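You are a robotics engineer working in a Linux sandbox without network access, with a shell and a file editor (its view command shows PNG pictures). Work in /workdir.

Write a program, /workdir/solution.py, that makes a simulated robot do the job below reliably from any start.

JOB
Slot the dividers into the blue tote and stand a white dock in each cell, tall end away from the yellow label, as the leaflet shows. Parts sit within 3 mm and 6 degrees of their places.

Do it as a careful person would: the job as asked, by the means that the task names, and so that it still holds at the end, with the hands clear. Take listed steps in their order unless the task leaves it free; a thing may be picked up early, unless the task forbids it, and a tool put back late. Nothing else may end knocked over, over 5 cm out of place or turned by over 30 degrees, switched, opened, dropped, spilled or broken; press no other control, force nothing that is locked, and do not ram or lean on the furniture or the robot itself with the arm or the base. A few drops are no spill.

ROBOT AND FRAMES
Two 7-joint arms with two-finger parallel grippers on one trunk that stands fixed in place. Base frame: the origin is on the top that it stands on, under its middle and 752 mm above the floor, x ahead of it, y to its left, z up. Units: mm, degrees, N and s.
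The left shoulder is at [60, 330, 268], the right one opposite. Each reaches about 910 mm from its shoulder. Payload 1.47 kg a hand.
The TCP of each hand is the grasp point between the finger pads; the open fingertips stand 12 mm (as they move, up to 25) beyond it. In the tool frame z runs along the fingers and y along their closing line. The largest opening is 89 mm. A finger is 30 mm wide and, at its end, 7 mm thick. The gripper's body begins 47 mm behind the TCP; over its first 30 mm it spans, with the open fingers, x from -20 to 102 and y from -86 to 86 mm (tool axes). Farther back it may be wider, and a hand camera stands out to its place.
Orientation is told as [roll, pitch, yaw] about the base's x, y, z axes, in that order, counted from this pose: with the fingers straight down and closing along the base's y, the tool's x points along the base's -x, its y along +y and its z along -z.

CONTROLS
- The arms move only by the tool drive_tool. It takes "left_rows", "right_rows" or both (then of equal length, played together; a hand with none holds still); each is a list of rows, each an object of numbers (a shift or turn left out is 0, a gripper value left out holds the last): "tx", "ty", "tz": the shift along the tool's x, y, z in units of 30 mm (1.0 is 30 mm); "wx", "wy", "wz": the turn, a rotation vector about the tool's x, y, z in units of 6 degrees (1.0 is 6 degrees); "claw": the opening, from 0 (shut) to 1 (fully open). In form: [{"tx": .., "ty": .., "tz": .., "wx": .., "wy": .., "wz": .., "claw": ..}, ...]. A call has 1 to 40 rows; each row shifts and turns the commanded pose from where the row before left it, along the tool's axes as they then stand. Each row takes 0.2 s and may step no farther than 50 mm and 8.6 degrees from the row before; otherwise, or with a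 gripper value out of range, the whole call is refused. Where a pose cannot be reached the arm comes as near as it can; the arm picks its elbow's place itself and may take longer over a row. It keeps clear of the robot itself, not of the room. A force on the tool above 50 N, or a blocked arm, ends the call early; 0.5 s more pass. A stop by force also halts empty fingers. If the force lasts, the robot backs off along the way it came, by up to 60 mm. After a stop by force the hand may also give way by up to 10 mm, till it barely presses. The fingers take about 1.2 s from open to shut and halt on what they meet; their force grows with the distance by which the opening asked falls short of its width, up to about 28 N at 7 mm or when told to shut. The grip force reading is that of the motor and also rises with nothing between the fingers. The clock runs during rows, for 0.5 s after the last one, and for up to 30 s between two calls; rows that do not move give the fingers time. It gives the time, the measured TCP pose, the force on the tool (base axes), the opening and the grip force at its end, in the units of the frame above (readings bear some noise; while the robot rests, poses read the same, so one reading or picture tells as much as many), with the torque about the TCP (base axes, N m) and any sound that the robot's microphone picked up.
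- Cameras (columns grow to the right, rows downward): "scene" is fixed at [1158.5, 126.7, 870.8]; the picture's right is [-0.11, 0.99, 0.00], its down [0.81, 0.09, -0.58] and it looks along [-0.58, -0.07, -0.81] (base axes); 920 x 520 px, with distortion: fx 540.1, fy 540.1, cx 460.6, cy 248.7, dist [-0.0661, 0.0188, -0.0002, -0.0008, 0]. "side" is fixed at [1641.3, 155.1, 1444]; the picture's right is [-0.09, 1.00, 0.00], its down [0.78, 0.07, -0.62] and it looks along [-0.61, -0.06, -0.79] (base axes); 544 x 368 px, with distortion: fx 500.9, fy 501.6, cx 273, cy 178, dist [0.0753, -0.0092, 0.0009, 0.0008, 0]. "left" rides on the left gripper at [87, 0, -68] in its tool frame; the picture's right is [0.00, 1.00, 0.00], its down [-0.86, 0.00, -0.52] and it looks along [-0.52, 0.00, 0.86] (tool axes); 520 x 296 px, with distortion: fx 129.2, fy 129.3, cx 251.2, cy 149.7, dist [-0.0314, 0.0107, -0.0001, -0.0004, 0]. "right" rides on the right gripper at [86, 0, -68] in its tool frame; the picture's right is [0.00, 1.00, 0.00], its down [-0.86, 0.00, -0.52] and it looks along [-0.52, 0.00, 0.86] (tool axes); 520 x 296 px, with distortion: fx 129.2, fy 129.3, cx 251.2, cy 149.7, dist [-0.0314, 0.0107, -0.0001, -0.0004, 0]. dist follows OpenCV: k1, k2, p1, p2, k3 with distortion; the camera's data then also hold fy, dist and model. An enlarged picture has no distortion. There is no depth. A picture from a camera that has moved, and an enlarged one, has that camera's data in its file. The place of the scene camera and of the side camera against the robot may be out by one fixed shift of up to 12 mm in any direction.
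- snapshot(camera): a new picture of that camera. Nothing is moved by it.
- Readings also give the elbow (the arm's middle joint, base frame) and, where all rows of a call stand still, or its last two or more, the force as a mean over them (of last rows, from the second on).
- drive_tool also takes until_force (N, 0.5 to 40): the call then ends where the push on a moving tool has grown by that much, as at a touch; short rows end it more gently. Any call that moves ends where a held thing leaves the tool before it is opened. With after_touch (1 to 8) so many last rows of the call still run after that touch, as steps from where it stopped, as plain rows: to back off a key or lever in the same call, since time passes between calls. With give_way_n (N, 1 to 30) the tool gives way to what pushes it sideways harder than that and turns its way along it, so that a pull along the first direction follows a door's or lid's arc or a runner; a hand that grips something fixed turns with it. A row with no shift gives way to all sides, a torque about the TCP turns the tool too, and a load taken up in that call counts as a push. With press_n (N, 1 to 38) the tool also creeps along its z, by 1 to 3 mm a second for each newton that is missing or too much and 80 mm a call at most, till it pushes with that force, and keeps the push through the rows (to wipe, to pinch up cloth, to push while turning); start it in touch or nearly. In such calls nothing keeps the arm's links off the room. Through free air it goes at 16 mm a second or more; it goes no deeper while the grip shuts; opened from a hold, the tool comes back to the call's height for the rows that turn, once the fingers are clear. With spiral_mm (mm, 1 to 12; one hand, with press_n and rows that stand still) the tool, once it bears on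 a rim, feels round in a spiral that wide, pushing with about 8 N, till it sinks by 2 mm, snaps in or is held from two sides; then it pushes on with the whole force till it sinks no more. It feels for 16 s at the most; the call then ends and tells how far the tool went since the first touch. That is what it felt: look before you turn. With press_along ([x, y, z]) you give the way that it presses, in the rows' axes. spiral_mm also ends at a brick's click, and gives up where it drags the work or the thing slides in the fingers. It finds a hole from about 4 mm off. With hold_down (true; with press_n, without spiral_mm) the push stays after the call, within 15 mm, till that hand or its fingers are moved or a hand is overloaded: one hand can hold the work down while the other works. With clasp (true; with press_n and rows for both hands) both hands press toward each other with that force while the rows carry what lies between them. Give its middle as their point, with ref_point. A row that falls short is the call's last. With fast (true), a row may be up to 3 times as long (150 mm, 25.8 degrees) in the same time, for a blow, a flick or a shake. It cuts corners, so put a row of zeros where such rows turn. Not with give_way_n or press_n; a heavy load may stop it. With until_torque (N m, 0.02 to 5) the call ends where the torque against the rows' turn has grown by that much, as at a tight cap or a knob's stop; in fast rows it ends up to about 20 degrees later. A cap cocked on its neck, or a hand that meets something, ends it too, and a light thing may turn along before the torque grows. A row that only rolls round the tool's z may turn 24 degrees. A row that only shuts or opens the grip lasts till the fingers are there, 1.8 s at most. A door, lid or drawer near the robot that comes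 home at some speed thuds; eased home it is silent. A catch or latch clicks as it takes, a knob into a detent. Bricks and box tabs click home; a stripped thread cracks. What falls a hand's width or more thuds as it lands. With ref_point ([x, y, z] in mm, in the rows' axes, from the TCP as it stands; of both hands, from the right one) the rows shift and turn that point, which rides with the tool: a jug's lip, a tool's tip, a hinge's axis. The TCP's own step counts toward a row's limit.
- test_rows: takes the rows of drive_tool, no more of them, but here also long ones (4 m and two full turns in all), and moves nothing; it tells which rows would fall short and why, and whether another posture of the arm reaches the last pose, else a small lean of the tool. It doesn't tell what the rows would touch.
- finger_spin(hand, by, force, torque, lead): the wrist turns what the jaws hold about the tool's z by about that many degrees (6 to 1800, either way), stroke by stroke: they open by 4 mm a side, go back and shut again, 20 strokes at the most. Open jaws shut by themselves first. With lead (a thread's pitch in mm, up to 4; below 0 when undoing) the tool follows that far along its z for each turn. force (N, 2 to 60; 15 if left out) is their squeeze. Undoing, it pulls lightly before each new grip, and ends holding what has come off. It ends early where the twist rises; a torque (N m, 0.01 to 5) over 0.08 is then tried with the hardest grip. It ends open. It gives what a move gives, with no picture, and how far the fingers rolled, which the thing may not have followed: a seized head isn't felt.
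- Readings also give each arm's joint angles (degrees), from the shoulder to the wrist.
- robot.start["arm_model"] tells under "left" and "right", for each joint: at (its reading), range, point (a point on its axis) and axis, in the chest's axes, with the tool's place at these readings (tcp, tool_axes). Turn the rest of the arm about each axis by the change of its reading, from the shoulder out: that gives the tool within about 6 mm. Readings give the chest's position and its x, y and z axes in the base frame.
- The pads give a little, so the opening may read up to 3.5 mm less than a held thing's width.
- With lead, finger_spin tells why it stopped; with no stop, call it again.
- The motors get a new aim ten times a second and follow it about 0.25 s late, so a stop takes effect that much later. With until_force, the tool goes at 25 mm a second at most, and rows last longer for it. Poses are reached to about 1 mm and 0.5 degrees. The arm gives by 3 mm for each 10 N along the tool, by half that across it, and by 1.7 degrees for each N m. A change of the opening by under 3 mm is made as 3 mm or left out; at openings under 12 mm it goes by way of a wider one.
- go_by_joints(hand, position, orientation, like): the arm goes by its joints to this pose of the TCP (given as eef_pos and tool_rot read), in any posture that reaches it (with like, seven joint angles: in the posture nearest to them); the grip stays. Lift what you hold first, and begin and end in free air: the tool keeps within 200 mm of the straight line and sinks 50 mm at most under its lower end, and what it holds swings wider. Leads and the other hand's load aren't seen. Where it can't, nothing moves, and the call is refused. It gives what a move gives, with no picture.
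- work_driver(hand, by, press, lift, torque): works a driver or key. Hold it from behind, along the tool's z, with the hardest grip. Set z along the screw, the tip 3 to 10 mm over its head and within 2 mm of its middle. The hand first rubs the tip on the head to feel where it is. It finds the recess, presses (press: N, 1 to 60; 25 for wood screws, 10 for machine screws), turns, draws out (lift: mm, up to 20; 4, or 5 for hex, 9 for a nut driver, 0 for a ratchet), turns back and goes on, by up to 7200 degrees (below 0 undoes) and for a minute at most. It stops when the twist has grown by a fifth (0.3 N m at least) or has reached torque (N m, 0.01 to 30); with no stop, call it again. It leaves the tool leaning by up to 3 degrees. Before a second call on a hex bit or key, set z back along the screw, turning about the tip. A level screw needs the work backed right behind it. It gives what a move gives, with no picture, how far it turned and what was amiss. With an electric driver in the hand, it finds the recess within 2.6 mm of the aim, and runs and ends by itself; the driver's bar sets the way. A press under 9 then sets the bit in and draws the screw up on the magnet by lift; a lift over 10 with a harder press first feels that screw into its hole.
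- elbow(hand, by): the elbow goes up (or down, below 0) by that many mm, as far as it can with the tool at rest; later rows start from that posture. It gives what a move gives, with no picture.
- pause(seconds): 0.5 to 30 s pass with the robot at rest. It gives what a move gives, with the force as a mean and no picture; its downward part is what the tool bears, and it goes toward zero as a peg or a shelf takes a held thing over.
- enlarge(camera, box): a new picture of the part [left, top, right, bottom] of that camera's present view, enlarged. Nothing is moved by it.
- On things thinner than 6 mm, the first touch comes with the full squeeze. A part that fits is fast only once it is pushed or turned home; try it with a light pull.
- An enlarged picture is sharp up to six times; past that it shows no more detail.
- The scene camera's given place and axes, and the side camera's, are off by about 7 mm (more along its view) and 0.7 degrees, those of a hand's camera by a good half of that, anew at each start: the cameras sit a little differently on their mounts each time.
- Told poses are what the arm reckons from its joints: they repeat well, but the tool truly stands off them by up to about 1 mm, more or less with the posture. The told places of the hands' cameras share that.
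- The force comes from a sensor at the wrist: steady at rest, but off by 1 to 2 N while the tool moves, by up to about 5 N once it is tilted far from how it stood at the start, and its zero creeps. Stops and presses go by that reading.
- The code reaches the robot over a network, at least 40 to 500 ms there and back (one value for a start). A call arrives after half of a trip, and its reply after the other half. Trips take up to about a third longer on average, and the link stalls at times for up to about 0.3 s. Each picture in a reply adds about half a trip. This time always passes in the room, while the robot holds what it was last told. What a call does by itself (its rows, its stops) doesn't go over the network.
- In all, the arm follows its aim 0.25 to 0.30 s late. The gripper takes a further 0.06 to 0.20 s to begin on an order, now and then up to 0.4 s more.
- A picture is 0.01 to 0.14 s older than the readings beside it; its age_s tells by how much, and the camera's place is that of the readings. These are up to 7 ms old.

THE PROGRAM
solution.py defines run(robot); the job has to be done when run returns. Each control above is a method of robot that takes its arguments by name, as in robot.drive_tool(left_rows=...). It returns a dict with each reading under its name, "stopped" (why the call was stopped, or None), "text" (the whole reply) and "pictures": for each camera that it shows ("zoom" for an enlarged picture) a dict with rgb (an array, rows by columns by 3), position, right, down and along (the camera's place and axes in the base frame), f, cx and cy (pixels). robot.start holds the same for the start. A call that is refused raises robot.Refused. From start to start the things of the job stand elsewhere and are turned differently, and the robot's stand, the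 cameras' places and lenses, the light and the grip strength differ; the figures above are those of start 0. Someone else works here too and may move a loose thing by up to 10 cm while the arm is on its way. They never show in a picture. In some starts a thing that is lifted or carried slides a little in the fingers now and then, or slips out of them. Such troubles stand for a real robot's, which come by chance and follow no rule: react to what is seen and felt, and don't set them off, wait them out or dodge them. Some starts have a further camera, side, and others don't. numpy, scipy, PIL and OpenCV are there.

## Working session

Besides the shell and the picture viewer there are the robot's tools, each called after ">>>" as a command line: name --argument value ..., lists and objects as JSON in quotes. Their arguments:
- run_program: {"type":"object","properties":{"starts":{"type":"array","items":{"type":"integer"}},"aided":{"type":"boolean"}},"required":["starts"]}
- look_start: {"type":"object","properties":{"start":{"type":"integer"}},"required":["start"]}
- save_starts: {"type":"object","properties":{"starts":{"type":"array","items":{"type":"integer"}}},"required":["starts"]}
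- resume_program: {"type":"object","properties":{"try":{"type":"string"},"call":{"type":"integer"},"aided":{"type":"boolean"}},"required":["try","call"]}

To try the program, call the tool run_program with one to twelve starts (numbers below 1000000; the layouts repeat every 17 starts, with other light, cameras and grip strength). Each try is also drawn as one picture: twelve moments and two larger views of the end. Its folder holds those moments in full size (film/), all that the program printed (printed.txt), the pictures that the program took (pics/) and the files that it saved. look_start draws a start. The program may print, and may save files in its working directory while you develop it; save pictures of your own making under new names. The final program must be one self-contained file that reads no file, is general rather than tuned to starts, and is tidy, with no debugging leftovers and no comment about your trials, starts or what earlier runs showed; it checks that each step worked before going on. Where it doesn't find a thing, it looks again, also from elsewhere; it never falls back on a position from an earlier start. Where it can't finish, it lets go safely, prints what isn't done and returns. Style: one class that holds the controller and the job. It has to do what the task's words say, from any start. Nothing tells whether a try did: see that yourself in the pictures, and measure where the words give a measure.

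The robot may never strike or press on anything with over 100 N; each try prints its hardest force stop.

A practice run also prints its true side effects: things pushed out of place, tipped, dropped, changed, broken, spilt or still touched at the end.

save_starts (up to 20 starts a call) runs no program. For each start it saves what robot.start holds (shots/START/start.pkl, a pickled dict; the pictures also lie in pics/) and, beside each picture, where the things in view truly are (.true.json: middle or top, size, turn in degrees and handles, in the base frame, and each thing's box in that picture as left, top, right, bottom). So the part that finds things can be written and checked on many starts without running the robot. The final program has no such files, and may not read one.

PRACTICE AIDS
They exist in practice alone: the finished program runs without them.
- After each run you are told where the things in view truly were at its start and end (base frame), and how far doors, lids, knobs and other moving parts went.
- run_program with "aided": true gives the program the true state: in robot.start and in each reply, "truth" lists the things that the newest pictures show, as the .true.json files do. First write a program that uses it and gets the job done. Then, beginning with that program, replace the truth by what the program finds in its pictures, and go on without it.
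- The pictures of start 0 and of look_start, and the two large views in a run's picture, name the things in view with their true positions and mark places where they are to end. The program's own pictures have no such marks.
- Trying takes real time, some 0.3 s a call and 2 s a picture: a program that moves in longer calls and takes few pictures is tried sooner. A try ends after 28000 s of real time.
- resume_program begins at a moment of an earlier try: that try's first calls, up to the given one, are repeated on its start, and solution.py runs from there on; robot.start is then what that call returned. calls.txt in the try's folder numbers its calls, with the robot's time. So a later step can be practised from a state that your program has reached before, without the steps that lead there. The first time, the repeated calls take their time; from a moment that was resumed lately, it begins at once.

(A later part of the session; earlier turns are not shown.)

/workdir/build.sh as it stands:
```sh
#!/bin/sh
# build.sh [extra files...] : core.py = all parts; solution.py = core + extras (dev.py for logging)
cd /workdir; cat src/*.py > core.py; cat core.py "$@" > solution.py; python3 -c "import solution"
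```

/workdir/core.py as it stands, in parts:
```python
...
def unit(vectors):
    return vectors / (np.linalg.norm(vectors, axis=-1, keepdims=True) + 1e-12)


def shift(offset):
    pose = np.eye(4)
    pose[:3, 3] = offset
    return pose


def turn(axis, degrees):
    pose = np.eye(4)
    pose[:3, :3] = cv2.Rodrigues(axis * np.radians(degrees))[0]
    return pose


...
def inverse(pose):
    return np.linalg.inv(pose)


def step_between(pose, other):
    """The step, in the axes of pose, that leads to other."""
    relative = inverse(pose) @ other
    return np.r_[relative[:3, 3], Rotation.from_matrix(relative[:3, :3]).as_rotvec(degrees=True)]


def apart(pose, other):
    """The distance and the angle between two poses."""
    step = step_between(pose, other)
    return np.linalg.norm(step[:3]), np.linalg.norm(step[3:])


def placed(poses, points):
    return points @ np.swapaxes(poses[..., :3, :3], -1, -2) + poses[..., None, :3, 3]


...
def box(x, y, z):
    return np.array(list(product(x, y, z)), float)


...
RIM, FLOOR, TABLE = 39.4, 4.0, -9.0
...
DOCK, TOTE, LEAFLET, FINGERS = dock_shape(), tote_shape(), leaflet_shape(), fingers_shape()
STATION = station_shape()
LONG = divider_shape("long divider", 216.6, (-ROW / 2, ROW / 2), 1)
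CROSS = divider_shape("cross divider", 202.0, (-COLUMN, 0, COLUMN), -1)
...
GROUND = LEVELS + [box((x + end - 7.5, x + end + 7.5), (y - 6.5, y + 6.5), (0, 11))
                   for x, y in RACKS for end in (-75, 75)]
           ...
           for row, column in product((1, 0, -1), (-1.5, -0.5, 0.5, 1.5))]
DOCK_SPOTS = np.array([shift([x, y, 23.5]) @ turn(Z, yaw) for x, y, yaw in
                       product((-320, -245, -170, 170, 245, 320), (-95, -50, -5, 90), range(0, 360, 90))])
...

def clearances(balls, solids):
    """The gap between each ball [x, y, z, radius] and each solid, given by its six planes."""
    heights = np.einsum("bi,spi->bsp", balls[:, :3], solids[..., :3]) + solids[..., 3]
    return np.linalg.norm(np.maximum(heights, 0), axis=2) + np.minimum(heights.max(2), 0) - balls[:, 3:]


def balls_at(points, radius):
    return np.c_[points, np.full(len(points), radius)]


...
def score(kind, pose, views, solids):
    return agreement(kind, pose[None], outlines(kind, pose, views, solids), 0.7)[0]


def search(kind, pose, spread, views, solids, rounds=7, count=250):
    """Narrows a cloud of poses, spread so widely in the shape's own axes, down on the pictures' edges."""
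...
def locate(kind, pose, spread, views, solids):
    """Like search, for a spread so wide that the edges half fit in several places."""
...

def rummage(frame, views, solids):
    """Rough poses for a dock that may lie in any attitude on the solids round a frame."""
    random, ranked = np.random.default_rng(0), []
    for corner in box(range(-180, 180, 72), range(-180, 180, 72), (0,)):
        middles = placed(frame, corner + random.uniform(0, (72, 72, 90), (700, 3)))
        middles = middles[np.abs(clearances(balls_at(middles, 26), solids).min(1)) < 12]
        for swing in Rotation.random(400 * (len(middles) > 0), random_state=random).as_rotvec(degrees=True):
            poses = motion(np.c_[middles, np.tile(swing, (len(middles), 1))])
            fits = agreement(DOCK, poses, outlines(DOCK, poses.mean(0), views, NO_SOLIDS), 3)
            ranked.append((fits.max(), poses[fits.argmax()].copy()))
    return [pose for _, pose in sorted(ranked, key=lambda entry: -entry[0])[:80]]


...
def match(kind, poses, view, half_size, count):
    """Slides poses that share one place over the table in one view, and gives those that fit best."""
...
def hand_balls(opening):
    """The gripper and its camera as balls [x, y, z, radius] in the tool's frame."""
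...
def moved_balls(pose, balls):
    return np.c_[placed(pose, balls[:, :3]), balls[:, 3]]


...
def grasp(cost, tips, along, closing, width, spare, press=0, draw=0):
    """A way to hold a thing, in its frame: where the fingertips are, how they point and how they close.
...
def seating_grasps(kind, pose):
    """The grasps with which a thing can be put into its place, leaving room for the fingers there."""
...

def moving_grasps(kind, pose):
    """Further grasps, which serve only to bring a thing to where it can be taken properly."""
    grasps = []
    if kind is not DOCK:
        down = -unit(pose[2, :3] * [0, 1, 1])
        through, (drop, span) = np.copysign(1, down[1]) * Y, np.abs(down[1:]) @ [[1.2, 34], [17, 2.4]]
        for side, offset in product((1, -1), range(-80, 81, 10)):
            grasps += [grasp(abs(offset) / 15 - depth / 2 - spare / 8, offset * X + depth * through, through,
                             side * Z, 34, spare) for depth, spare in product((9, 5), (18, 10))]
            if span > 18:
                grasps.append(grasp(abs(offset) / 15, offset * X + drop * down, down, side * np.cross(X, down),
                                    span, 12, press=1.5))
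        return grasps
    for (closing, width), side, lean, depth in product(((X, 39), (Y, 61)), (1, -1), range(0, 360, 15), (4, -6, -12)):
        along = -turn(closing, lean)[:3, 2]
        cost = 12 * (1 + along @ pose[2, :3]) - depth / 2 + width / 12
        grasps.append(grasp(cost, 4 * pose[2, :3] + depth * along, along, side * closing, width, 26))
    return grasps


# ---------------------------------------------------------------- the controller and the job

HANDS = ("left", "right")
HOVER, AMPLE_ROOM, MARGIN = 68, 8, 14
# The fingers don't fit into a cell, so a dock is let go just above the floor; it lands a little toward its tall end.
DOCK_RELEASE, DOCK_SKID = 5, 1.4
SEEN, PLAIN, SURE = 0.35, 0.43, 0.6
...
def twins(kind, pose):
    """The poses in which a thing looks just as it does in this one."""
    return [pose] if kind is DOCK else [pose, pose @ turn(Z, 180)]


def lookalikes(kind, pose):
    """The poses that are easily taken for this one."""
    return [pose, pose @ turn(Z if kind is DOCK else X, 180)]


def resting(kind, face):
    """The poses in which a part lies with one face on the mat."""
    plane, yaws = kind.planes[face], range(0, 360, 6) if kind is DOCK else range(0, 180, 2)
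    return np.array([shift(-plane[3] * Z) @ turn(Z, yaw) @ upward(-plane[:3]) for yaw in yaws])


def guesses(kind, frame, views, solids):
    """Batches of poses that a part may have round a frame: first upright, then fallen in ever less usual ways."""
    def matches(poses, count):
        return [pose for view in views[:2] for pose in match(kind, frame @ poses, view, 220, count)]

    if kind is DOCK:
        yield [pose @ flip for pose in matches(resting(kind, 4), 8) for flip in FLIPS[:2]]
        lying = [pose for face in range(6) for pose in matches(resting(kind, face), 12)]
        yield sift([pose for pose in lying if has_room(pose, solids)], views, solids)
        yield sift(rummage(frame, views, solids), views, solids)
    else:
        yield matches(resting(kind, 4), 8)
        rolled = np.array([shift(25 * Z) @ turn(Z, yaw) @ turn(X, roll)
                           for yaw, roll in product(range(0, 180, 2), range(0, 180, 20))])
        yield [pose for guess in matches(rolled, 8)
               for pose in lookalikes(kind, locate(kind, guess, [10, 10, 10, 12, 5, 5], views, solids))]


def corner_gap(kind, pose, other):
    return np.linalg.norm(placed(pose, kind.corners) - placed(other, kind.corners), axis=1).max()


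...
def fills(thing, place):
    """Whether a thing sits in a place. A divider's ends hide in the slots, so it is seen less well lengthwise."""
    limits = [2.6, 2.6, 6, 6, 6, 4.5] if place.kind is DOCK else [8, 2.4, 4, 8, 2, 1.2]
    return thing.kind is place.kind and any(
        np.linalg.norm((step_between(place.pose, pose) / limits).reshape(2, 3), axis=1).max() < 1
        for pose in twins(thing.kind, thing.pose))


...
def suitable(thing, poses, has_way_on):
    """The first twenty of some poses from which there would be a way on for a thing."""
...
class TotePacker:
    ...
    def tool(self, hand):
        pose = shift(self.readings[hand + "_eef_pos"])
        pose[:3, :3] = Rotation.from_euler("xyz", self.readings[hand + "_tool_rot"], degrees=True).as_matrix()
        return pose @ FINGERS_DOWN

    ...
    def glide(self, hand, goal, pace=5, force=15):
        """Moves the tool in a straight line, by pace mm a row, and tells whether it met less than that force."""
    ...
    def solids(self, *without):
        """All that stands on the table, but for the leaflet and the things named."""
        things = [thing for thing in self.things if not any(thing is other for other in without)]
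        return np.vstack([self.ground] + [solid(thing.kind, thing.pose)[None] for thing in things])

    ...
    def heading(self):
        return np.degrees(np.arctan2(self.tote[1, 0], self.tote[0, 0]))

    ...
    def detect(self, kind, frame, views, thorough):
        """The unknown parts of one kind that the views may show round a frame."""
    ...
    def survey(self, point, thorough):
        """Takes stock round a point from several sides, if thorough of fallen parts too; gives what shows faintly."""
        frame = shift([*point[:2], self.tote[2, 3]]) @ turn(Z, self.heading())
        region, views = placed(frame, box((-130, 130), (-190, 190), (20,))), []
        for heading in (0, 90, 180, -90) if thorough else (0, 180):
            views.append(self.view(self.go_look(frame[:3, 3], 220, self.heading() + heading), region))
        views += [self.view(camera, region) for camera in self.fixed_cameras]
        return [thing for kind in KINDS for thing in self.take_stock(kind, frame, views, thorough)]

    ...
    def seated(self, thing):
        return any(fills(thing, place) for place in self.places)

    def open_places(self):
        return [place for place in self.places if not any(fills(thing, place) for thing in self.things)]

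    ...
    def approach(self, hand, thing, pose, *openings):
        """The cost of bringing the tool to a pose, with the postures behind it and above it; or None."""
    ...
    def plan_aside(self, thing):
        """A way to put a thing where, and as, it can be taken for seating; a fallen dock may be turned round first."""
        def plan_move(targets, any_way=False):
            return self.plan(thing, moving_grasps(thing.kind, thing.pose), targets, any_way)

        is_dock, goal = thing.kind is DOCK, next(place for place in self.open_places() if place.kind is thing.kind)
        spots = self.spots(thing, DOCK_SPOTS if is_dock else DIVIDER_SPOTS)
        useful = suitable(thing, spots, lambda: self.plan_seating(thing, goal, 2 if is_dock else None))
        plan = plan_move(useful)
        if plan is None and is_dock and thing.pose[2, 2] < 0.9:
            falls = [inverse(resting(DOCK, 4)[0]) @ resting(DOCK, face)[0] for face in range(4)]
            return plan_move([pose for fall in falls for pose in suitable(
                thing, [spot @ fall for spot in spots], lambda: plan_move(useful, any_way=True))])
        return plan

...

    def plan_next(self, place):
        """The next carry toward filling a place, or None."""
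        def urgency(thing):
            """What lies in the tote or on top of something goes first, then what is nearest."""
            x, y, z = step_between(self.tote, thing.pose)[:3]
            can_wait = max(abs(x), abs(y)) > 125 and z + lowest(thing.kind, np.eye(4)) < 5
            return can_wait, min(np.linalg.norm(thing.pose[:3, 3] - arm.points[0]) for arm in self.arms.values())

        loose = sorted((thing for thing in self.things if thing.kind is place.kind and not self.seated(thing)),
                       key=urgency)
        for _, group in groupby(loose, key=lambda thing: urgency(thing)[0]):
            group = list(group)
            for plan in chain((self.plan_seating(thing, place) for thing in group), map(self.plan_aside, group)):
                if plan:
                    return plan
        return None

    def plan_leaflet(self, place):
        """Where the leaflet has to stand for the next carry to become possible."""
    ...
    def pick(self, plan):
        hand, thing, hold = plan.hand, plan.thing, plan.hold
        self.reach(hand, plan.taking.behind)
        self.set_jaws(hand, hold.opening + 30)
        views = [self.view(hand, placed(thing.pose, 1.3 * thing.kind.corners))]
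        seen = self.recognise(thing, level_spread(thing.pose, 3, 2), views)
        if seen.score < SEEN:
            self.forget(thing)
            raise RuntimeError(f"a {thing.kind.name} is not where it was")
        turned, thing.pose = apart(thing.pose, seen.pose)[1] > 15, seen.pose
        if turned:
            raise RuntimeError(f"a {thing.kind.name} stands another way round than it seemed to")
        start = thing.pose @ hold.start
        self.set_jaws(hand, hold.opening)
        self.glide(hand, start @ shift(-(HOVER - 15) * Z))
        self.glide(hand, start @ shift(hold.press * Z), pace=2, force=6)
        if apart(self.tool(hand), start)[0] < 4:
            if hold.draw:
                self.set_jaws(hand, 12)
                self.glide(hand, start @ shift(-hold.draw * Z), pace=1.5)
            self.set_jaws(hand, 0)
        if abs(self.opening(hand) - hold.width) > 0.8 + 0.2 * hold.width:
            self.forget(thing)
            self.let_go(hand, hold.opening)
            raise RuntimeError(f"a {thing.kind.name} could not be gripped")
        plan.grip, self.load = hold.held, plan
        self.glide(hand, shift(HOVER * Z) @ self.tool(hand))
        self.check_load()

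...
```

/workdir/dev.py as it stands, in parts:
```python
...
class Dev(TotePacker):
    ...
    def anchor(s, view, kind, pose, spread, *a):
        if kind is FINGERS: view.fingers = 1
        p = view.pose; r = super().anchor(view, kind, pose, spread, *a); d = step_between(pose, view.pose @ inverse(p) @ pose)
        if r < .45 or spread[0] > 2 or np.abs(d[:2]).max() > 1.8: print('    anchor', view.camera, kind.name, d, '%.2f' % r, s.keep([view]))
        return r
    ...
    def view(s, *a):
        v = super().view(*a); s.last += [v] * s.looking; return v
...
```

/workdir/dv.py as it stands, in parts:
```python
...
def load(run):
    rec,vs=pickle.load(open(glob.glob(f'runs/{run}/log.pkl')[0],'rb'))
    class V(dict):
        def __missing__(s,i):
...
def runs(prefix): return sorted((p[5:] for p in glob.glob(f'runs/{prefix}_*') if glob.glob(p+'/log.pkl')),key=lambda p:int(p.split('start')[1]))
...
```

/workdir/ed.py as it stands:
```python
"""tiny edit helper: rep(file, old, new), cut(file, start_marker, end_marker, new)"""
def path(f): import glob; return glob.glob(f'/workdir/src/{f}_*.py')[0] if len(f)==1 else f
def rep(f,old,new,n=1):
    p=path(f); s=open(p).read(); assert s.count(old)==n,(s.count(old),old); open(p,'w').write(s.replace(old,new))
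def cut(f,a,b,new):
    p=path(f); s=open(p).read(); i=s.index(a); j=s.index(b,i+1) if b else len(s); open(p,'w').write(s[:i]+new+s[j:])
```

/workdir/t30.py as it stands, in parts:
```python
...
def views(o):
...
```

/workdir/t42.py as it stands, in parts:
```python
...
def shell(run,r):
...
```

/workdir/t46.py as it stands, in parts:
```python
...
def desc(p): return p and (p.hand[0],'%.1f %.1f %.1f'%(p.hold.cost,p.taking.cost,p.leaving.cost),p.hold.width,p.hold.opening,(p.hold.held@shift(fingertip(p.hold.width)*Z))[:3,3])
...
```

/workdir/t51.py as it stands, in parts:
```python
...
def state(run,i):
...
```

```bash
cd /workdir && cat > e1.py <<'E'
from ed import *
rep('b','''def rummage(''','''def sound(kind, pose, eye, views, solids):
    """The best fit for a divider that shows at a pose from one eye, and may be higher or lower on that line of sight."""
    sight = eye - pose[:3, 3]
    poses = [search(kind, shift(sight * rise / sight[2]) @ pose, [10, 3, 3, 12, 3, 3], views, solids, 9)
             for rise in range(-20, 45, 8)]
    poses.append(locate(kind, pose, [10, 10, 10, 12, 5, 5], views, solids))
    return max(poses, key=lambda pose: score(kind, pose, views, solids))


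def rummage(''')
cut('e','''        yield [pose for guess in matches(rolled, 8)''','''def corner_gap''','''        for view in views[:2]:
            fresh = [pose for pose in match(kind, frame @ rolled, view, 220, 30) if not runs_along(pose, solids)]
            yield [pose for guess in fresh[:7]
                   for pose in lookalikes(kind, sound(kind, guess, view.pose[:3, 3], views, solids))]


''')
rep('e','''def guesses(''','''def runs_along(divider_pose, solids):
    """Whether a divider would run along a part that is known already."""
    spine = balls_at(placed(divider_pose, box((-45, 45), (0,), (0,))), 10)
    return (clearances(spine, solids[len(GROUND):]) < 0).all(0).any()


def guesses(''')
# anchored surveys
rep('f','''self.heading() + heading), region))
''','''self.heading() + heading), region))
            self.anchor(views[-1], STATION, self.tote, [1.5, 1.5, 1.5, 0.3, 0.3, 0.3])
''')
# pinch
rep('f','''start @ shift(hold.press * Z), pace=2, force=6)
        if apart(self.tool(hand), start)[0] < 4:
''','''start @ shift(3 * hold.press * Z), pace=2, force=6)
        if step_between(self.tool(hand), start)[2] < 4:
            if hold.press:
                self.glide(hand, self.tool(hand) @ shift(hold.press * Z))
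''')
cut('d','def moving_grasps(',None,'''def moving_grasps(kind, pose):
    """Further grasps, which serve only to bring a thing to where it can be taken properly."""
    grasps = []
    if kind is DOCK:
        for (closing, width), side, lean, depth, spare in product(((X, 39), (Y, 61), (Z, 44)), (1, -1),
                                                                  range(0, 360, 15), (4, -6, -12), (26, 16)):
            along = -turn(closing, lean)[:3, :3] @ np.roll(closing, 1)
            cost = 12 * (1 + along @ pose[2, :3]) - depth / 2 + width / 12 - spare / 2
            grasps.append(grasp(cost, 4 * pose[2, :3] + depth * along - 2 * Z, along, side * closing, width, spare))
        return grasps
    down = -unit(pose[2, :3] * [0, 1, 1])
    through, edgewise = np.copysign(1, down[1]) * Y, np.copysign(1, down[2]) * Z
    drop, span = np.abs(down[1:]) @ [[1.2, 34], [17, 2.4]]
    for side, offset in product((1, -1), range(-80, 81, 10)):
        cost, middle = abs(offset) / 15, offset * X
        grasps += [grasp(cost - depth / 2 - spare / 8, middle + depth * through, through, side * Z, 34, spare)
                   for depth, spare in product((9, 5), (18, 10))]
        grasps.append(grasp(3 * cost + 6, middle - 3 * edgewise, edgewise, side * Y, 2.4, 14))
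        if span > 28:
            grasps.append(grasp(cost, middle + drop * down, down, side * np.cross(X, down), span, 12, press=2))
    return grasps


''')
cut('f','''        is_dock, goal = thing.kind''','''    def plan_next(''','''        kind, goal = thing.kind, next(place for place in self.open_places() if place.kind is thing.kind)
        spots = self.spots(thing, SPOTS[kind.name])
        useful = suitable(thing, spots, lambda: self.plan_seating(thing, goal, 2 if kind is DOCK else None))
        plan = plan_move(useful)
        if plan is None and kind is not DOCK:
            return plan_move([shift(10 * Z) @ spot @ turn(X, roll) for spot, roll in product(useful, (35, -35))])
        if plan is None and thing.pose[2, 2] < 0.9:
            falls = [inverse(resting(DOCK, 4)[0]) @ resting(DOCK, face)[0] for face in range(4)]
            return plan_move([pose for fall in falls for pose in suitable(
                thing, [spot @ fall for spot in spots], lambda: plan_move(useful, any_way=True))])
        return plan

    def plan_seating(self, thing, place, choice=None):
        """A way to put a thing into a place, unless another loose part lies there; or None."""
        way_in = box(np.linspace(-1, 1, 41), (-0.8, 0.8), np.linspace(-1, 1.5, 12)) * place.kind.corners[-1]
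        strays = self.solids(thing, *filter(self.seated, self.things))[len(GROUND):]
        if (clearances(balls_at(placed(place.pose, way_in), 1), strays) < 0).any():
            return None
        grasps = sorted(seating_grasps(thing.kind, thing.pose), key=lambda hold: hold.cost)[:choice]
        return self.plan(thing, grasps, twins(thing.kind, shift(DOCK_RELEASE * (thing.kind is DOCK) * Z) @ place.pose))

''')
rep('f','''"""A way to put a thing where, and as, it can be taken for seating; a fallen dock may be turned round first."""''','''"""A way to put a thing where, and as, it can be taken for seating; or None.

        Failing that, a divider is let go at a slant to lie down by itself, and a fallen dock is turned round first.
        """''')
cut('a','DOCK_SPOTS = ','def clearances','''# Where a part is put to be taken anew. A flat cross divider would tip if its notches lay over the long ones.
SPOTS = {kind.name: np.array([shift([x, y, RIM + 1.2]) @ turn(Z, yaw) @ turn(X, roll)
                              for x, y, yaw, roll in product(xs, (-60, 0), (0, 180), (90, -90))])
         for kind, xs in ((LONG, [0]), (CROSS, [-8, 8]))}
SPOTS[DOCK.name] = np.array([shift([x, y, 23.5]) @ turn(Z, yaw) for x, y, yaw in
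                             product((-320, -245, -170, 170, 245, 320), (-95, -50, -5, 90), range(0, 360, 90))])


''')
rep('e','[2.6, 2.6, 6, 6, 6, 4.5]','[2.35, 2.35, 6, 6, 6, 4.5]')
E
python3 e1.py && ./build.sh dev.py && cat > t63.py <<'E'
"""divider detection on logged thorough hunts"""
from t42 import *
from multiprocessing import Pool
def job(run):
    rec,V=load(run); c=0; seen=[]
    for i,r in enumerate(rec):
        if r['who']!='hunt' or not r['fallen']: continue
        j=max(k for k in range(i) if rec[k]['who']!='survey'); C=[q for q in rec[j+1:i] if 'div' in q['kind'] and q['spread'][0]==4]
        if not C: continue
        d=shell(run,r); d.things=[t for t in d.things if not any(np.allclose(t.pose,q['out']) for q in C)]
        T=[t for t in r['truth'] if 'div' in t['name'] and all(np.linalg.norm(t['centre']-o.pose[:3,3])>8 for o in d.things if o.kind is not DOCK) and np.linalg.norm((t['centre']-r['point'])[:2])<190]
        if len(T)!=1 or any(np.linalg.norm(np.array(T[0]['centre'])-s)<15 for s in seen): continue
        t=T[0]; seen.append(t['centre']); views=[V[k] for k in r['views']]; kind=LONG if 'long' in t['name'] else CROSS; t0=time.time()
        for v in views[:4]: d.anchor(v,STATION,d.tote,[1.5,1.5,1.5,.3,.3,.3])
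        f=d.detect(kind,shift([*r['point'][:2], d.tote[2, 3]]) @ turn(Z, d.heading()),views,True); b=max(f,key=lambda x:x.score,default=None)
        old=max([q['score'] for q in C if np.linalg.norm(t['centre']-q['out'][:3,3])<6]+[0]); e=b and np.linalg.norm(b.pose[:3,3]-t['centre']); tl=b and np.degrees(np.arccos(np.clip(b.pose[2,2]*(1 if kind is LONG else -1),-1,1)))
        print('ok' if b and e<4 and abs(tl-t['tilt'])<8 and old>PLAIN else f"{run} {i} {step_between(d.tote,shift(t['centre']))[:3]} tilt {t['tilt']} old {old:.2f} new {b and '%.2f err %.1f tilt %.0f'%(b.score,e,tl)} {time.time()-t0:.0f}s",flush=True); V.clear()
with Pool(2) as p: p.map(job,sum((runs(x) for x in sys.argv[1:]),[]),1)
E
timeout 570 python3 t63.py 033 031 | sort | uniq -c
```

```text
      1 033_start242 382 [ 0.5  1.2 36.5] tilt 180 old 0.00 new 0.71 err 1.4 tilt 179 37s
      1 033_start245 154 [-214.1   66.6   15.5] tilt 131 old 0.00 new 0.77 err 8.3 tilt 133 34s
     26 ok
```

```bash
cd /workdir && timeout 570 python3 t47.py 033 divider | sed 's/array//; s/np.float64//g' | cut -c1-170
```

```text
033 238 151 long  [-80.  -3.  34.] yaw 42 pitch 14 roll 101 ('l', '-5.4 0.4 0.0', 34, 52, ([20., -9.,  0.])) 2s
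033 240 152 long  [-161.   50.   49.] yaw 49 pitch 17 roll 14 ('l', '-2.0 0.0 0.1', 2.4, 22.4, ([12.,  0.,  1.])) 0s
033 241 308 cross [153.  66.  45.] yaw 1 pitch 17 roll 0 ('r', '-2.0 0.0 0.0', 2.4, 22.4, ([-25.7,   0. ,   1. ])) 0s
033 242 176 long  [-147.   68.   45.] yaw 38 pitch 3 roll 95 ('l', '-6.1 1.8 0.0', 34, 52, ([-10.,   9.,   0.])) 2s
033 242 239 long  [-87.   4.  36.] yaw 43 pitch 15 roll 102 ('l', '-4.1 0.1 0.0', 34, 52, ([40., -9.,  0.])) 1s
033 243 162 long  [-128.    5.   42.] yaw 48 pitch 5 roll 94 ('l', '-1.4 4.7 0.0', 34, 52, ([-50.,  -5.,   0.])) 3s
033 242 325 cross [129.  45.  34.] yaw 0 pitch 19 roll 88 ('l', '-2.1 0.0 0.0', 34, 52, ([70.,  9.,  0.])) 3s
033 244 186 long  [12. -1.  4.] yaw 66 pitch 0 roll 103 None 1s
033 245 154 long  [-209.   66.    6.] yaw 14 pitch 2 roll 127 None 1s
033 245 285 long  [-212.   66.   16.] yaw 14 pitch 2 roll 131 None 1s
033 245 422 long  [-212.   66.   17.] yaw 14 pitch 0 roll 180 None 3s
033 247 190 long  [-35.  -3.   5.] yaw 67 pitch 0 roll 90 ('l', '0.0 15.1 0.0', (34.000219139713316), (46.000219139713316), ([ 0. , -1.2, -0. ])) 3s
033 247 288 long  [-17.  -9.   5.] yaw 59 pitch 0 roll 90 ('l', '0.0 15.3 0.0', (34.00014435206912), (46.00014435206912), ([ 0. , -1.2, -0. ])) 3s
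033 247 383 long  [ -1. -56.  43.] yaw 0 pitch 0 roll 91 ('r', '20.0 0.0 3.2', 2.4, 40.4, ([ 12.,   0., -14.])) 0s
```

```bash
cd /workdir && timeout 570 python3 t47.py 033 dock | sed 's/array//; s/np.float64//g' | cut -c1-170
```

```text
033 238 151 dock [ 177. -166.   20.] yaw 21 pitch 0 roll 9 None 0s
033 238 221 dock [-209.   -7.   44.] yaw -18 pitch 48 roll 28 ('l', '-9.2 0.0 0.0', 61, 87, ([ 0.1,  1.3, -2.5])) 2s
033 238 339 dock [-22.  -0.  41.] yaw 3 pitch 48 roll 2 ('l', '12.2 17.6 0.0', 35, 59, ([ 0. ,  9. , 17.9])) 0s
033 239 159 dock [ 161. -148.   23.] yaw -14 pitch 4 roll 13 ('r', '1.3 0.0 0.0', 61, 87, ([ 8.7, -0.9, 10.4])) 2s
033 239 159 dock [312. 169.  22.] yaw 54 pitch 6 roll 7 ('l', '1.8 13.2 0.5', 35, 59, ([ 0. ,  2. , 14.4])) 1s
033 239 306 dock [ -13. -191.    9.] yaw 77 pitch 81 roll 176 ('r', '-11.2 0.0 0.0', 44, 70, ([ 0. ,  0. , -2.6])) 28s
033 239 355 dock [-172.   -5.   18.] yaw 85 pitch 81 roll 176 ('r', '-7.3 0.0 0.0', 61, 87, ([-0.5,  0. , -4.6])) 3s
033 238 390 dock [211.  14.  18.] yaw -0 pitch 81 roll 176 ('l', '-7.6 1.9 0.0', 61, 87, ([-1.1,  0. ,  0.2])) 31s
033 238 495 dock [170. -30.  18.] yaw -11 pitch 81 roll 176 ('l', '-11.2 0.0 0.0', 44, 70, ([ 0. ,  0. , -2.6])) 31s
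033 239 402 dock [258. -73.  18.] yaw 8 pitch 81 roll 176 ('l', '-9.8 0.0 0.0', 61, 87, ([-0.1,  0. , -1.6])) 32s
033 239 445 dock [241. -97.  18.] yaw -17 pitch 81 roll 176 None 11s
033 240 219 dock [-264.   56.   18.] yaw -3 pitch 81 roll 175 ('l', '-11.2 0.0 0.0', 44, 70, ([ 0. ,  0. , -2.6])) 14s
033 240 274 dock [-82.   3.  43.] yaw -1 pitch 41 roll 0 ('l', '8.5 4.5 0.0', 35, 59, ([ 0.,  9., 14.])) 1s
033 238 552 dock [359. -64.  19.] yaw -39 pitch 82 roll 179 ('l', '-9.0 0.5 0.0', 61, 87, ([-0.5,  0. , -0.6])) 32s
033 240 318 dock [-251.  -42.   18.] yaw -76 pitch 81 roll 175 ('r', '3.0 3.7 0.0', 61, 87, ([12.4,  0. ,  5.9])) 3s
033 240 405 dock [-77. -61.  35.] yaw -4 pitch 0 roll 94 ('l', '-1.7 1.9 0.0', 39, 65, ([  0. , -14.4,   3.7])) 3s
033 241 470 dock [-128.   36.   27.] yaw 5 pitch 11 roll 1 ('l', '-9.9 0.9 0.0', 61, 87, ([ 0.3, -0.1, -1.9])) 4s
033 243 162 dock [ 229. -151.   22.] yaw -5 pitch 0 roll 9 None 0s
033 244 186 dock [171.  -3.  22.] yaw 2 pitch 9 roll 1 ('l', '-2.0 0.0 1.0', 35, 59, ([ 0. ,  2. , 10.5])) 0s
033 246 153 dock [-140.   74.   20.] yaw 23 pitch 76 roll 149 ('l', '-3.0 0.0 0.0', 44, 70, ([15.9,  0.5, -2.8])) 12s
033 243 222 dock [-134.   28.   18.] yaw 3 pitch 81 roll 175 ('l', '-9.8 0.3 0.0', 61, 87, ([ 0.1,  0.1, -1.6])) 23s
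033 246 300 dock [164. -20.  18.] yaw -14 pitch 81 roll 176 ('l', '-10.8 0.0 0.0', 44, 70, ([-0.1, -1. , -2.6])) 26s
033 247 190 dock [-367.  -94.   22.] yaw 43 pitch 4 roll 7 ('r', '-2.0 0.0 1.0', 35, 59, ([ 0. ,  2. , 10.5])) 0s
033 243 269 dock [-73.   2.  35.] yaw -82 pitch 32 roll 101 ('l', '-6.2 2.5 0.0', 44, 70, ([-5.1,  8.5, -2.7])) 30s
```

```bash
cd /workdir && cat > t64.py <<'E'
from t51 import *
d,rec,V=state('033_start245',285); th=next(t for t in d.things if t.kind is LONG and not d.seated(t)); sp=d.spots(th,SPOTS[LONG.name]); pl=d.open_places()[0]
us=suitable(th,sp,lambda:d.plan_seating(th,pl)); print(len(sp),len(us))
for h in moving_grasps(LONG,th.pose):
    if h.width<3 and abs(h.start[0,3]) in (20,):
        p=th.pose@h.start; print('%.2f'%p[2,2],[float(clearances(moved_balls(p,hand_balls(o)),d.solids(th)).min().round(1)) for o in (h.opening,h.width)],[bool(d.approach(x,th,p,h.opening,h.width)) for x in HANDS],[[sum(bool(d.approach(x,th,shift(10*Z)@s@turn(X,r*k)@h.held,14)) for s in us for k in (1,-1)) for x in HANDS] for r in (35,45)])
print(step_between(d.leaflet,d.plan_leaflet(pl)) if setattr(d,'leaflet_home',d.leaflet) is None else 0)
E
python3 t64.py 2>&1 | tail -8; cat > t65.py <<'E'
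from t51 import *
d,rec,V=state('033_start239',445); th=d.things[-1]; print(step_between(d.tote,th.pose),step_between(d.tote,d.leaflet),[step_between(d.tote,o.pose)[:2].round().tolist() for o in d.things if not d.seated(o)]); sp=d.spots(th,SPOTS['dock']); pl=d.open_places()[0]
us=suitable(th,sp,lambda:d.plan_seating(th,pl,2)); print(len(sp),[step_between(d.tote,u)[[0,1,5]].round().tolist() for u in us]); print(desc(d.plan_aside(th)))
E
python3 t65.py; grep "^PICK 7[25]" runs/033_start239/log.txt | cut -c1-170
```

```text
8 6
-0.65 [-11.7, -8.7] [False, False] [[0, 0], [1, 0]]
-0.65 [-24.1, -20.7] [False, False] [[0, 0], [1, 0]]
-0.65 [-11.7, -8.7] [False, False] [[0, 0], [1, 0]]
-0.65 [-24.1, -20.7] [False, False] [[0, 0], [1, 0]]
[190.   0.   0.   0.   0.   0.]
[240.7 -96.9  18.3  11.5  98.1  -9. ] [148.2 218.6  -9.   -0.    0.    4.7] [[26.0, -76.0], [241.0, -97.0]]
80 []
None
PICK 724 dock left cost 3.2 0.0 0.0 [240.7 -96.9  18.3  11.5  98.1  -9. ] -> [-170.   -95.    18.2  -65. ] lean 6 w 61 t 1370.8 real 1879 cpu 410 rss 227
PICK 757 dock right cost 5.7 0.5 0.0 [-169.8  -94.5   18.3   76.3   74.8  -64.9] -> [-245.   -95.    23.5  -90. ] lean 39 w 61 t 1447.5 real 1944 cpu 413 rss 227
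```

```bash
cd /workdir && grep -n "35, -35" src/*.py; cat dev.py; wc -l src/*.py; cat build.sh
```

```text
src/f_job.py:178:            return plan_move([shift(10 * Z) @ spot @ turn(X, roll) for spot, roll in product(useful, (35, -35))])


# ================= DEV ONLY
import sys, pickle, time, traceback, resource
np.set_printoptions(precision=1, suppress=True, linewidth=200)
DROPS, MAX_SURVEYS = [(.5,.25),(0.2,.5)], 8
def slim(v):
    d = dict(vars(v)); d['cache'] = {}; d['rgb'] = cv2.imencode('.png', v.rgb.astype(np.uint8))[1]; return d
class Dev(TotePacker):
    def __init__(s, robot):
        if 'scene' not in robot.start['pictures']:
            robot.start['pictures'] = {}
            for c in ('scene', 'left', 'right', 'side'):
                with suppress(Exception): q = robot.snapshot(camera=c); robot.start['pictures'][c] = q['pictures'][c]
        s.rec = []; s.n = 0; s.t0 = time.time(); s.depth = 0; s.vs = {}; s.vf = open('views.pkl', 'wb')
        s.last = []; s.looking = 0; s.surveys = 0; s.fresh = True; s.random = np.random.default_rng(int(robot.start['pictures']['scene']['rgb'].sum()))
        s.rates = DROPS and DROPS[s.random.integers(len(DROPS))]; super().__init__(robot)
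    def loc(s, p): return step_between(s.tote, p) if s.tote is not None else step_between(np.eye(4), p)
    def call(s, control, **a):
        s.n += 1
        try: r = super().call(control, **a)
        except s.robot.Refused as e:
            print('REFUSED', s.n, control, e); raise
        if r.get('stopped'): print('  stop', s.n, control, r['stopped'][:60], *[np.array(s.readings[h + '_wrist_force']) for h in HANDS if h + '_rows' in a])
        if control == 'go_by_joints':
            d = s.joints(a['hand']) - a['like']
            if np.abs(d).max() > 16: print('  like off', s.n, np.array(a['like']), d)
        return r
    def err(s, kind, pose):
        T = [t for t in s.readings.get('truth') or [] if kind.name in t['name']]
        if not T: return ''
        t = min(T, key=lambda t: np.linalg.norm(t['centre'] - pose[:3, 3]))
        y = np.degrees(np.arctan2(pose[1, 0], pose[0, 0])); m = 360 if kind is DOCK else 180
        return 'ERR %s yaw %.1f tilt %.0f/%s' % ((pose[:3, 3] - t['centre']) @ s.tote[:3, :3], (y - t['yaw'] + m / 2) % m - m / 2, np.degrees(np.arccos(np.clip(pose[2, 2], -1, 1))), t['tilt'])
    def keep(s, views):
        for v in views:
            if not hasattr(v, 'id'): v.id = len(s.vs); s.vs[v.id] = s.vf.tell(); pickle.dump(slim(v), s.vf); s.vf.flush()
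        return [v.id for v in views]
    def fit(s, kind, pose, spread, views, *without):
        r = super().fit(kind, pose, spread, views, *without); who = [f.name for f in traceback.extract_stack() if f.name in ('pick', 'put', 'line_up', 'survey', 'run')][-1]
        s.rec.append(dict(who=who, n=s.n, kind=kind.name, pose=pose, spread=spread, views=s.keep(views), solids=s.solids(*without).astype(np.float32), out=r.pose, score=r.score, truth=s.readings.get('truth'), tote=s.tote))
        if who == 'line_up': print('  fit', len(s.rec) - 1, who, kind.name, '%.2f' % r.score, 'moved', step_between(pose, r.pose), s.err(kind, r.pose))
        return r
    def anchor(s, view, kind, pose, spread, *a):
        if kind is FINGERS: view.fingers = 1
        p = view.pose; r = super().anchor(view, kind, pose, spread, *a); d = step_between(pose, view.pose @ inverse(p) @ pose)
        if r < .45 or spread[0] > 2 or np.abs(d[:2]).max() > 1.8: print('    anchor', view.camera, kind.name, d, '%.2f' % r, s.keep([view]))
        return r
    def adopt(s, found, views):
        old = list(s.things); s.quiet = 1; super().adopt(found, views); s.quiet = 0; has = lambda t, L: any(t is o for o in L)
        for t in s.things:
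            if not has(t, old): print('  adopt', t.kind.name, '%.2f' % t.score, s.loc(t.pose), s.err(t.kind, t.pose))
        for t in old:
            if not has(t, s.things): print('  replaced', t.kind.name, '%.2f' % t.score, s.loc(t.pose))
        rest = sorted((f for f in found if all(np.linalg.norm(f.pose[:3, 3] - t.pose[:3, 3]) > 20 for t in s.things)), key=lambda f: -f.score)
        for f in rest[:2]: print('  other', f.kind.name, '%.2f' % f.score, s.loc(f.pose))
    def recognise(s, thing, spread, views):
        n = len(s.rec); r = super().recognise(thing, spread, views); i = max(range(n, len(s.rec)), key=lambda i: s.rec[i]['score'])
        print('  fit', i, s.rec[i]['who'], r.kind.name, '%.2f' % r.score, 'alt %.2f' % min(q['score'] for q in s.rec[n:]), 'moved', step_between(thing.pose, r.pose), s.err(r.kind, r.pose)); return r
    def forget(s, t):
        if not getattr(s, 'quiet', 0): print('  forget', t.kind.name, s.loc(t.pose))
        super().forget(t)
    def view(s, *a):
        v = super().view(*a); s.last += [v] * s.looking; return v
    def survey(s, point, fallen):
        s.surveys += 1; assert s.surveys <= MAX_SURVEYS
        print('SURVEY', s.n, s.loc(shift(point))[:3], fallen, 'real %.0f' % (time.time() - s.t0)); s.last = []; s.looking = 1; before = [(t.kind.name, t.pose, t.score) for t in s.things]; r = super().survey(point, fallen); s.looking = 0
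        T = [t for t in s.readings.get('truth') or [] if all(np.linalg.norm(t['centre'] - o.pose[:3, 3]) > 6 for o in s.things)]
        if len(T) < 4: print('  LOST', len(s.rec), [(t['name'][:5], s.loc(shift(t['centre']) @ turn(Z, t['yaw']))[[0, 1, 2, 5]].round().tolist(), t['tilt']) for t in T])
        s.rec.append(dict(who='hunt', kind='', score=0, point=point, fallen=fallen, before=before, views=s.keep([v for v in s.last if not hasattr(v, 'fingers')]), things=[(t.kind.name, t.pose) for t in s.things], lost=T, truth=s.readings.get('truth'), tote=s.tote, leaflet=s.leaflet)); s.last = []
        return r
    def put(s, p):
        if DROPS and any(p.thing is t for t in s.first) and s.random.random() < s.rates[p.thing.kind is DOCK] and s.fresh:
            a = s.joints(p.hand); s.travel(p.hand, a + s.random.uniform(0.05, .85) * (p.leaving.above - a)); s.fresh = False
            w = unit((p.target - s.tool(p.hand))[:3, 3] * [1, 1, 0]) @ s.tool(p.hand)[:3, :3] * .9; print('  DROP', s.n)
            s.call('drive_tool', **{p.hand + '_rows': [dict(tx=w[0], ty=w[1], tz=w[2], claw=min(1, (s.opening(p.hand) + 20) / WIDEST))] * 3}); s.set_jaws(p.hand, 0); s.check_load()
        super().put(p); s.surveys = 0; s.fresh = s.seated(p.thing); print('  SEATED' if s.fresh else '  UNSEATED', s.loc(p.thing.pose))
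    def find_workplace(s):
        super().find_workplace(); print('TOTE', step_between(np.eye(4), s.tote), 'leaflet', s.loc(s.leaflet), s.mounts)
    def move_leaflet(s, g):
        print('LEAFLET', s.n, s.loc(s.leaflet), '->', s.loc(g)); super().move_leaflet(g); print('  now', s.n, s.loc(s.leaflet))
    def pick(s, p):
        s.first = getattr(s, 'first', list(s.things))
        print('PICK', s.n, p.thing.kind.name, p.hand, 'cost %.1f %.1f %.1f' % (p.hold.cost, p.taking.cost, p.leaving.cost), s.loc(p.thing.pose), '->', s.loc(p.target)[[0, 1, 2, 5]], 'lean %.0f' % np.degrees(np.arccos(-(p.thing.pose @ p.hold.start)[2, 2] * .999999)), 'w', p.hold.width, 't', s.readings['t'], 'real %.0f' % (time.time() - s.t0), 'cpu %.0f' % time.process_time(), 'rss', resource.getrusage(0).ru_maxrss // 1000)
        super().pick(p); print('  opening', s.opening(p.hand))
    def lower(s):
        l = s.load; r = super().lower(); target = l.target; print('  lower', r, (s.tool(l.hand) - target @ l.grip)[:3, 3] @ s.tote[:3, :3], 'opening', s.opening(l.hand), np.array(s.readings[l.hand + '_wrist_force'])); return r
def run(robot):
    sys.stdout = open('log.txt', 'w', buffering=1); d = Dev(robot); print('LIMITS', [resource.getrlimit(k) for k in (resource.RLIMIT_AS, resource.RLIMIT_CPU, resource.RLIMIT_DATA)])
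    try: d.run()
    except Exception: traceback.print_exc(file=sys.stdout)
    print('END calls', d.n, 't', d.readings['t'], 'real %.0f' % (time.time() - d.t0), 'cpu %.0f' % time.process_time(), 'rss', resource.getrusage(0).ru_maxrss // 1000)
    pickle.dump((d.rec, d.vs), open('log.pkl', 'wb')); sys.stdout.close(); sys.stdout = sys.__stdout__
  217 src/a_geom.py
  235 src/b_vision.py
   93 src/c_arm.py
   63 src/d_grasps.py
  387 src/e_job.py
  411 src/f_job.py
 1406 total
#!/bin/sh
# build.sh [extra files...] : core.py = all parts; solution.py = core + extras (dev.py for logging)
cd /workdir; cat src/*.py > core.py; cat core.py "$@" > solution.py; python3 -c "import solution"
```

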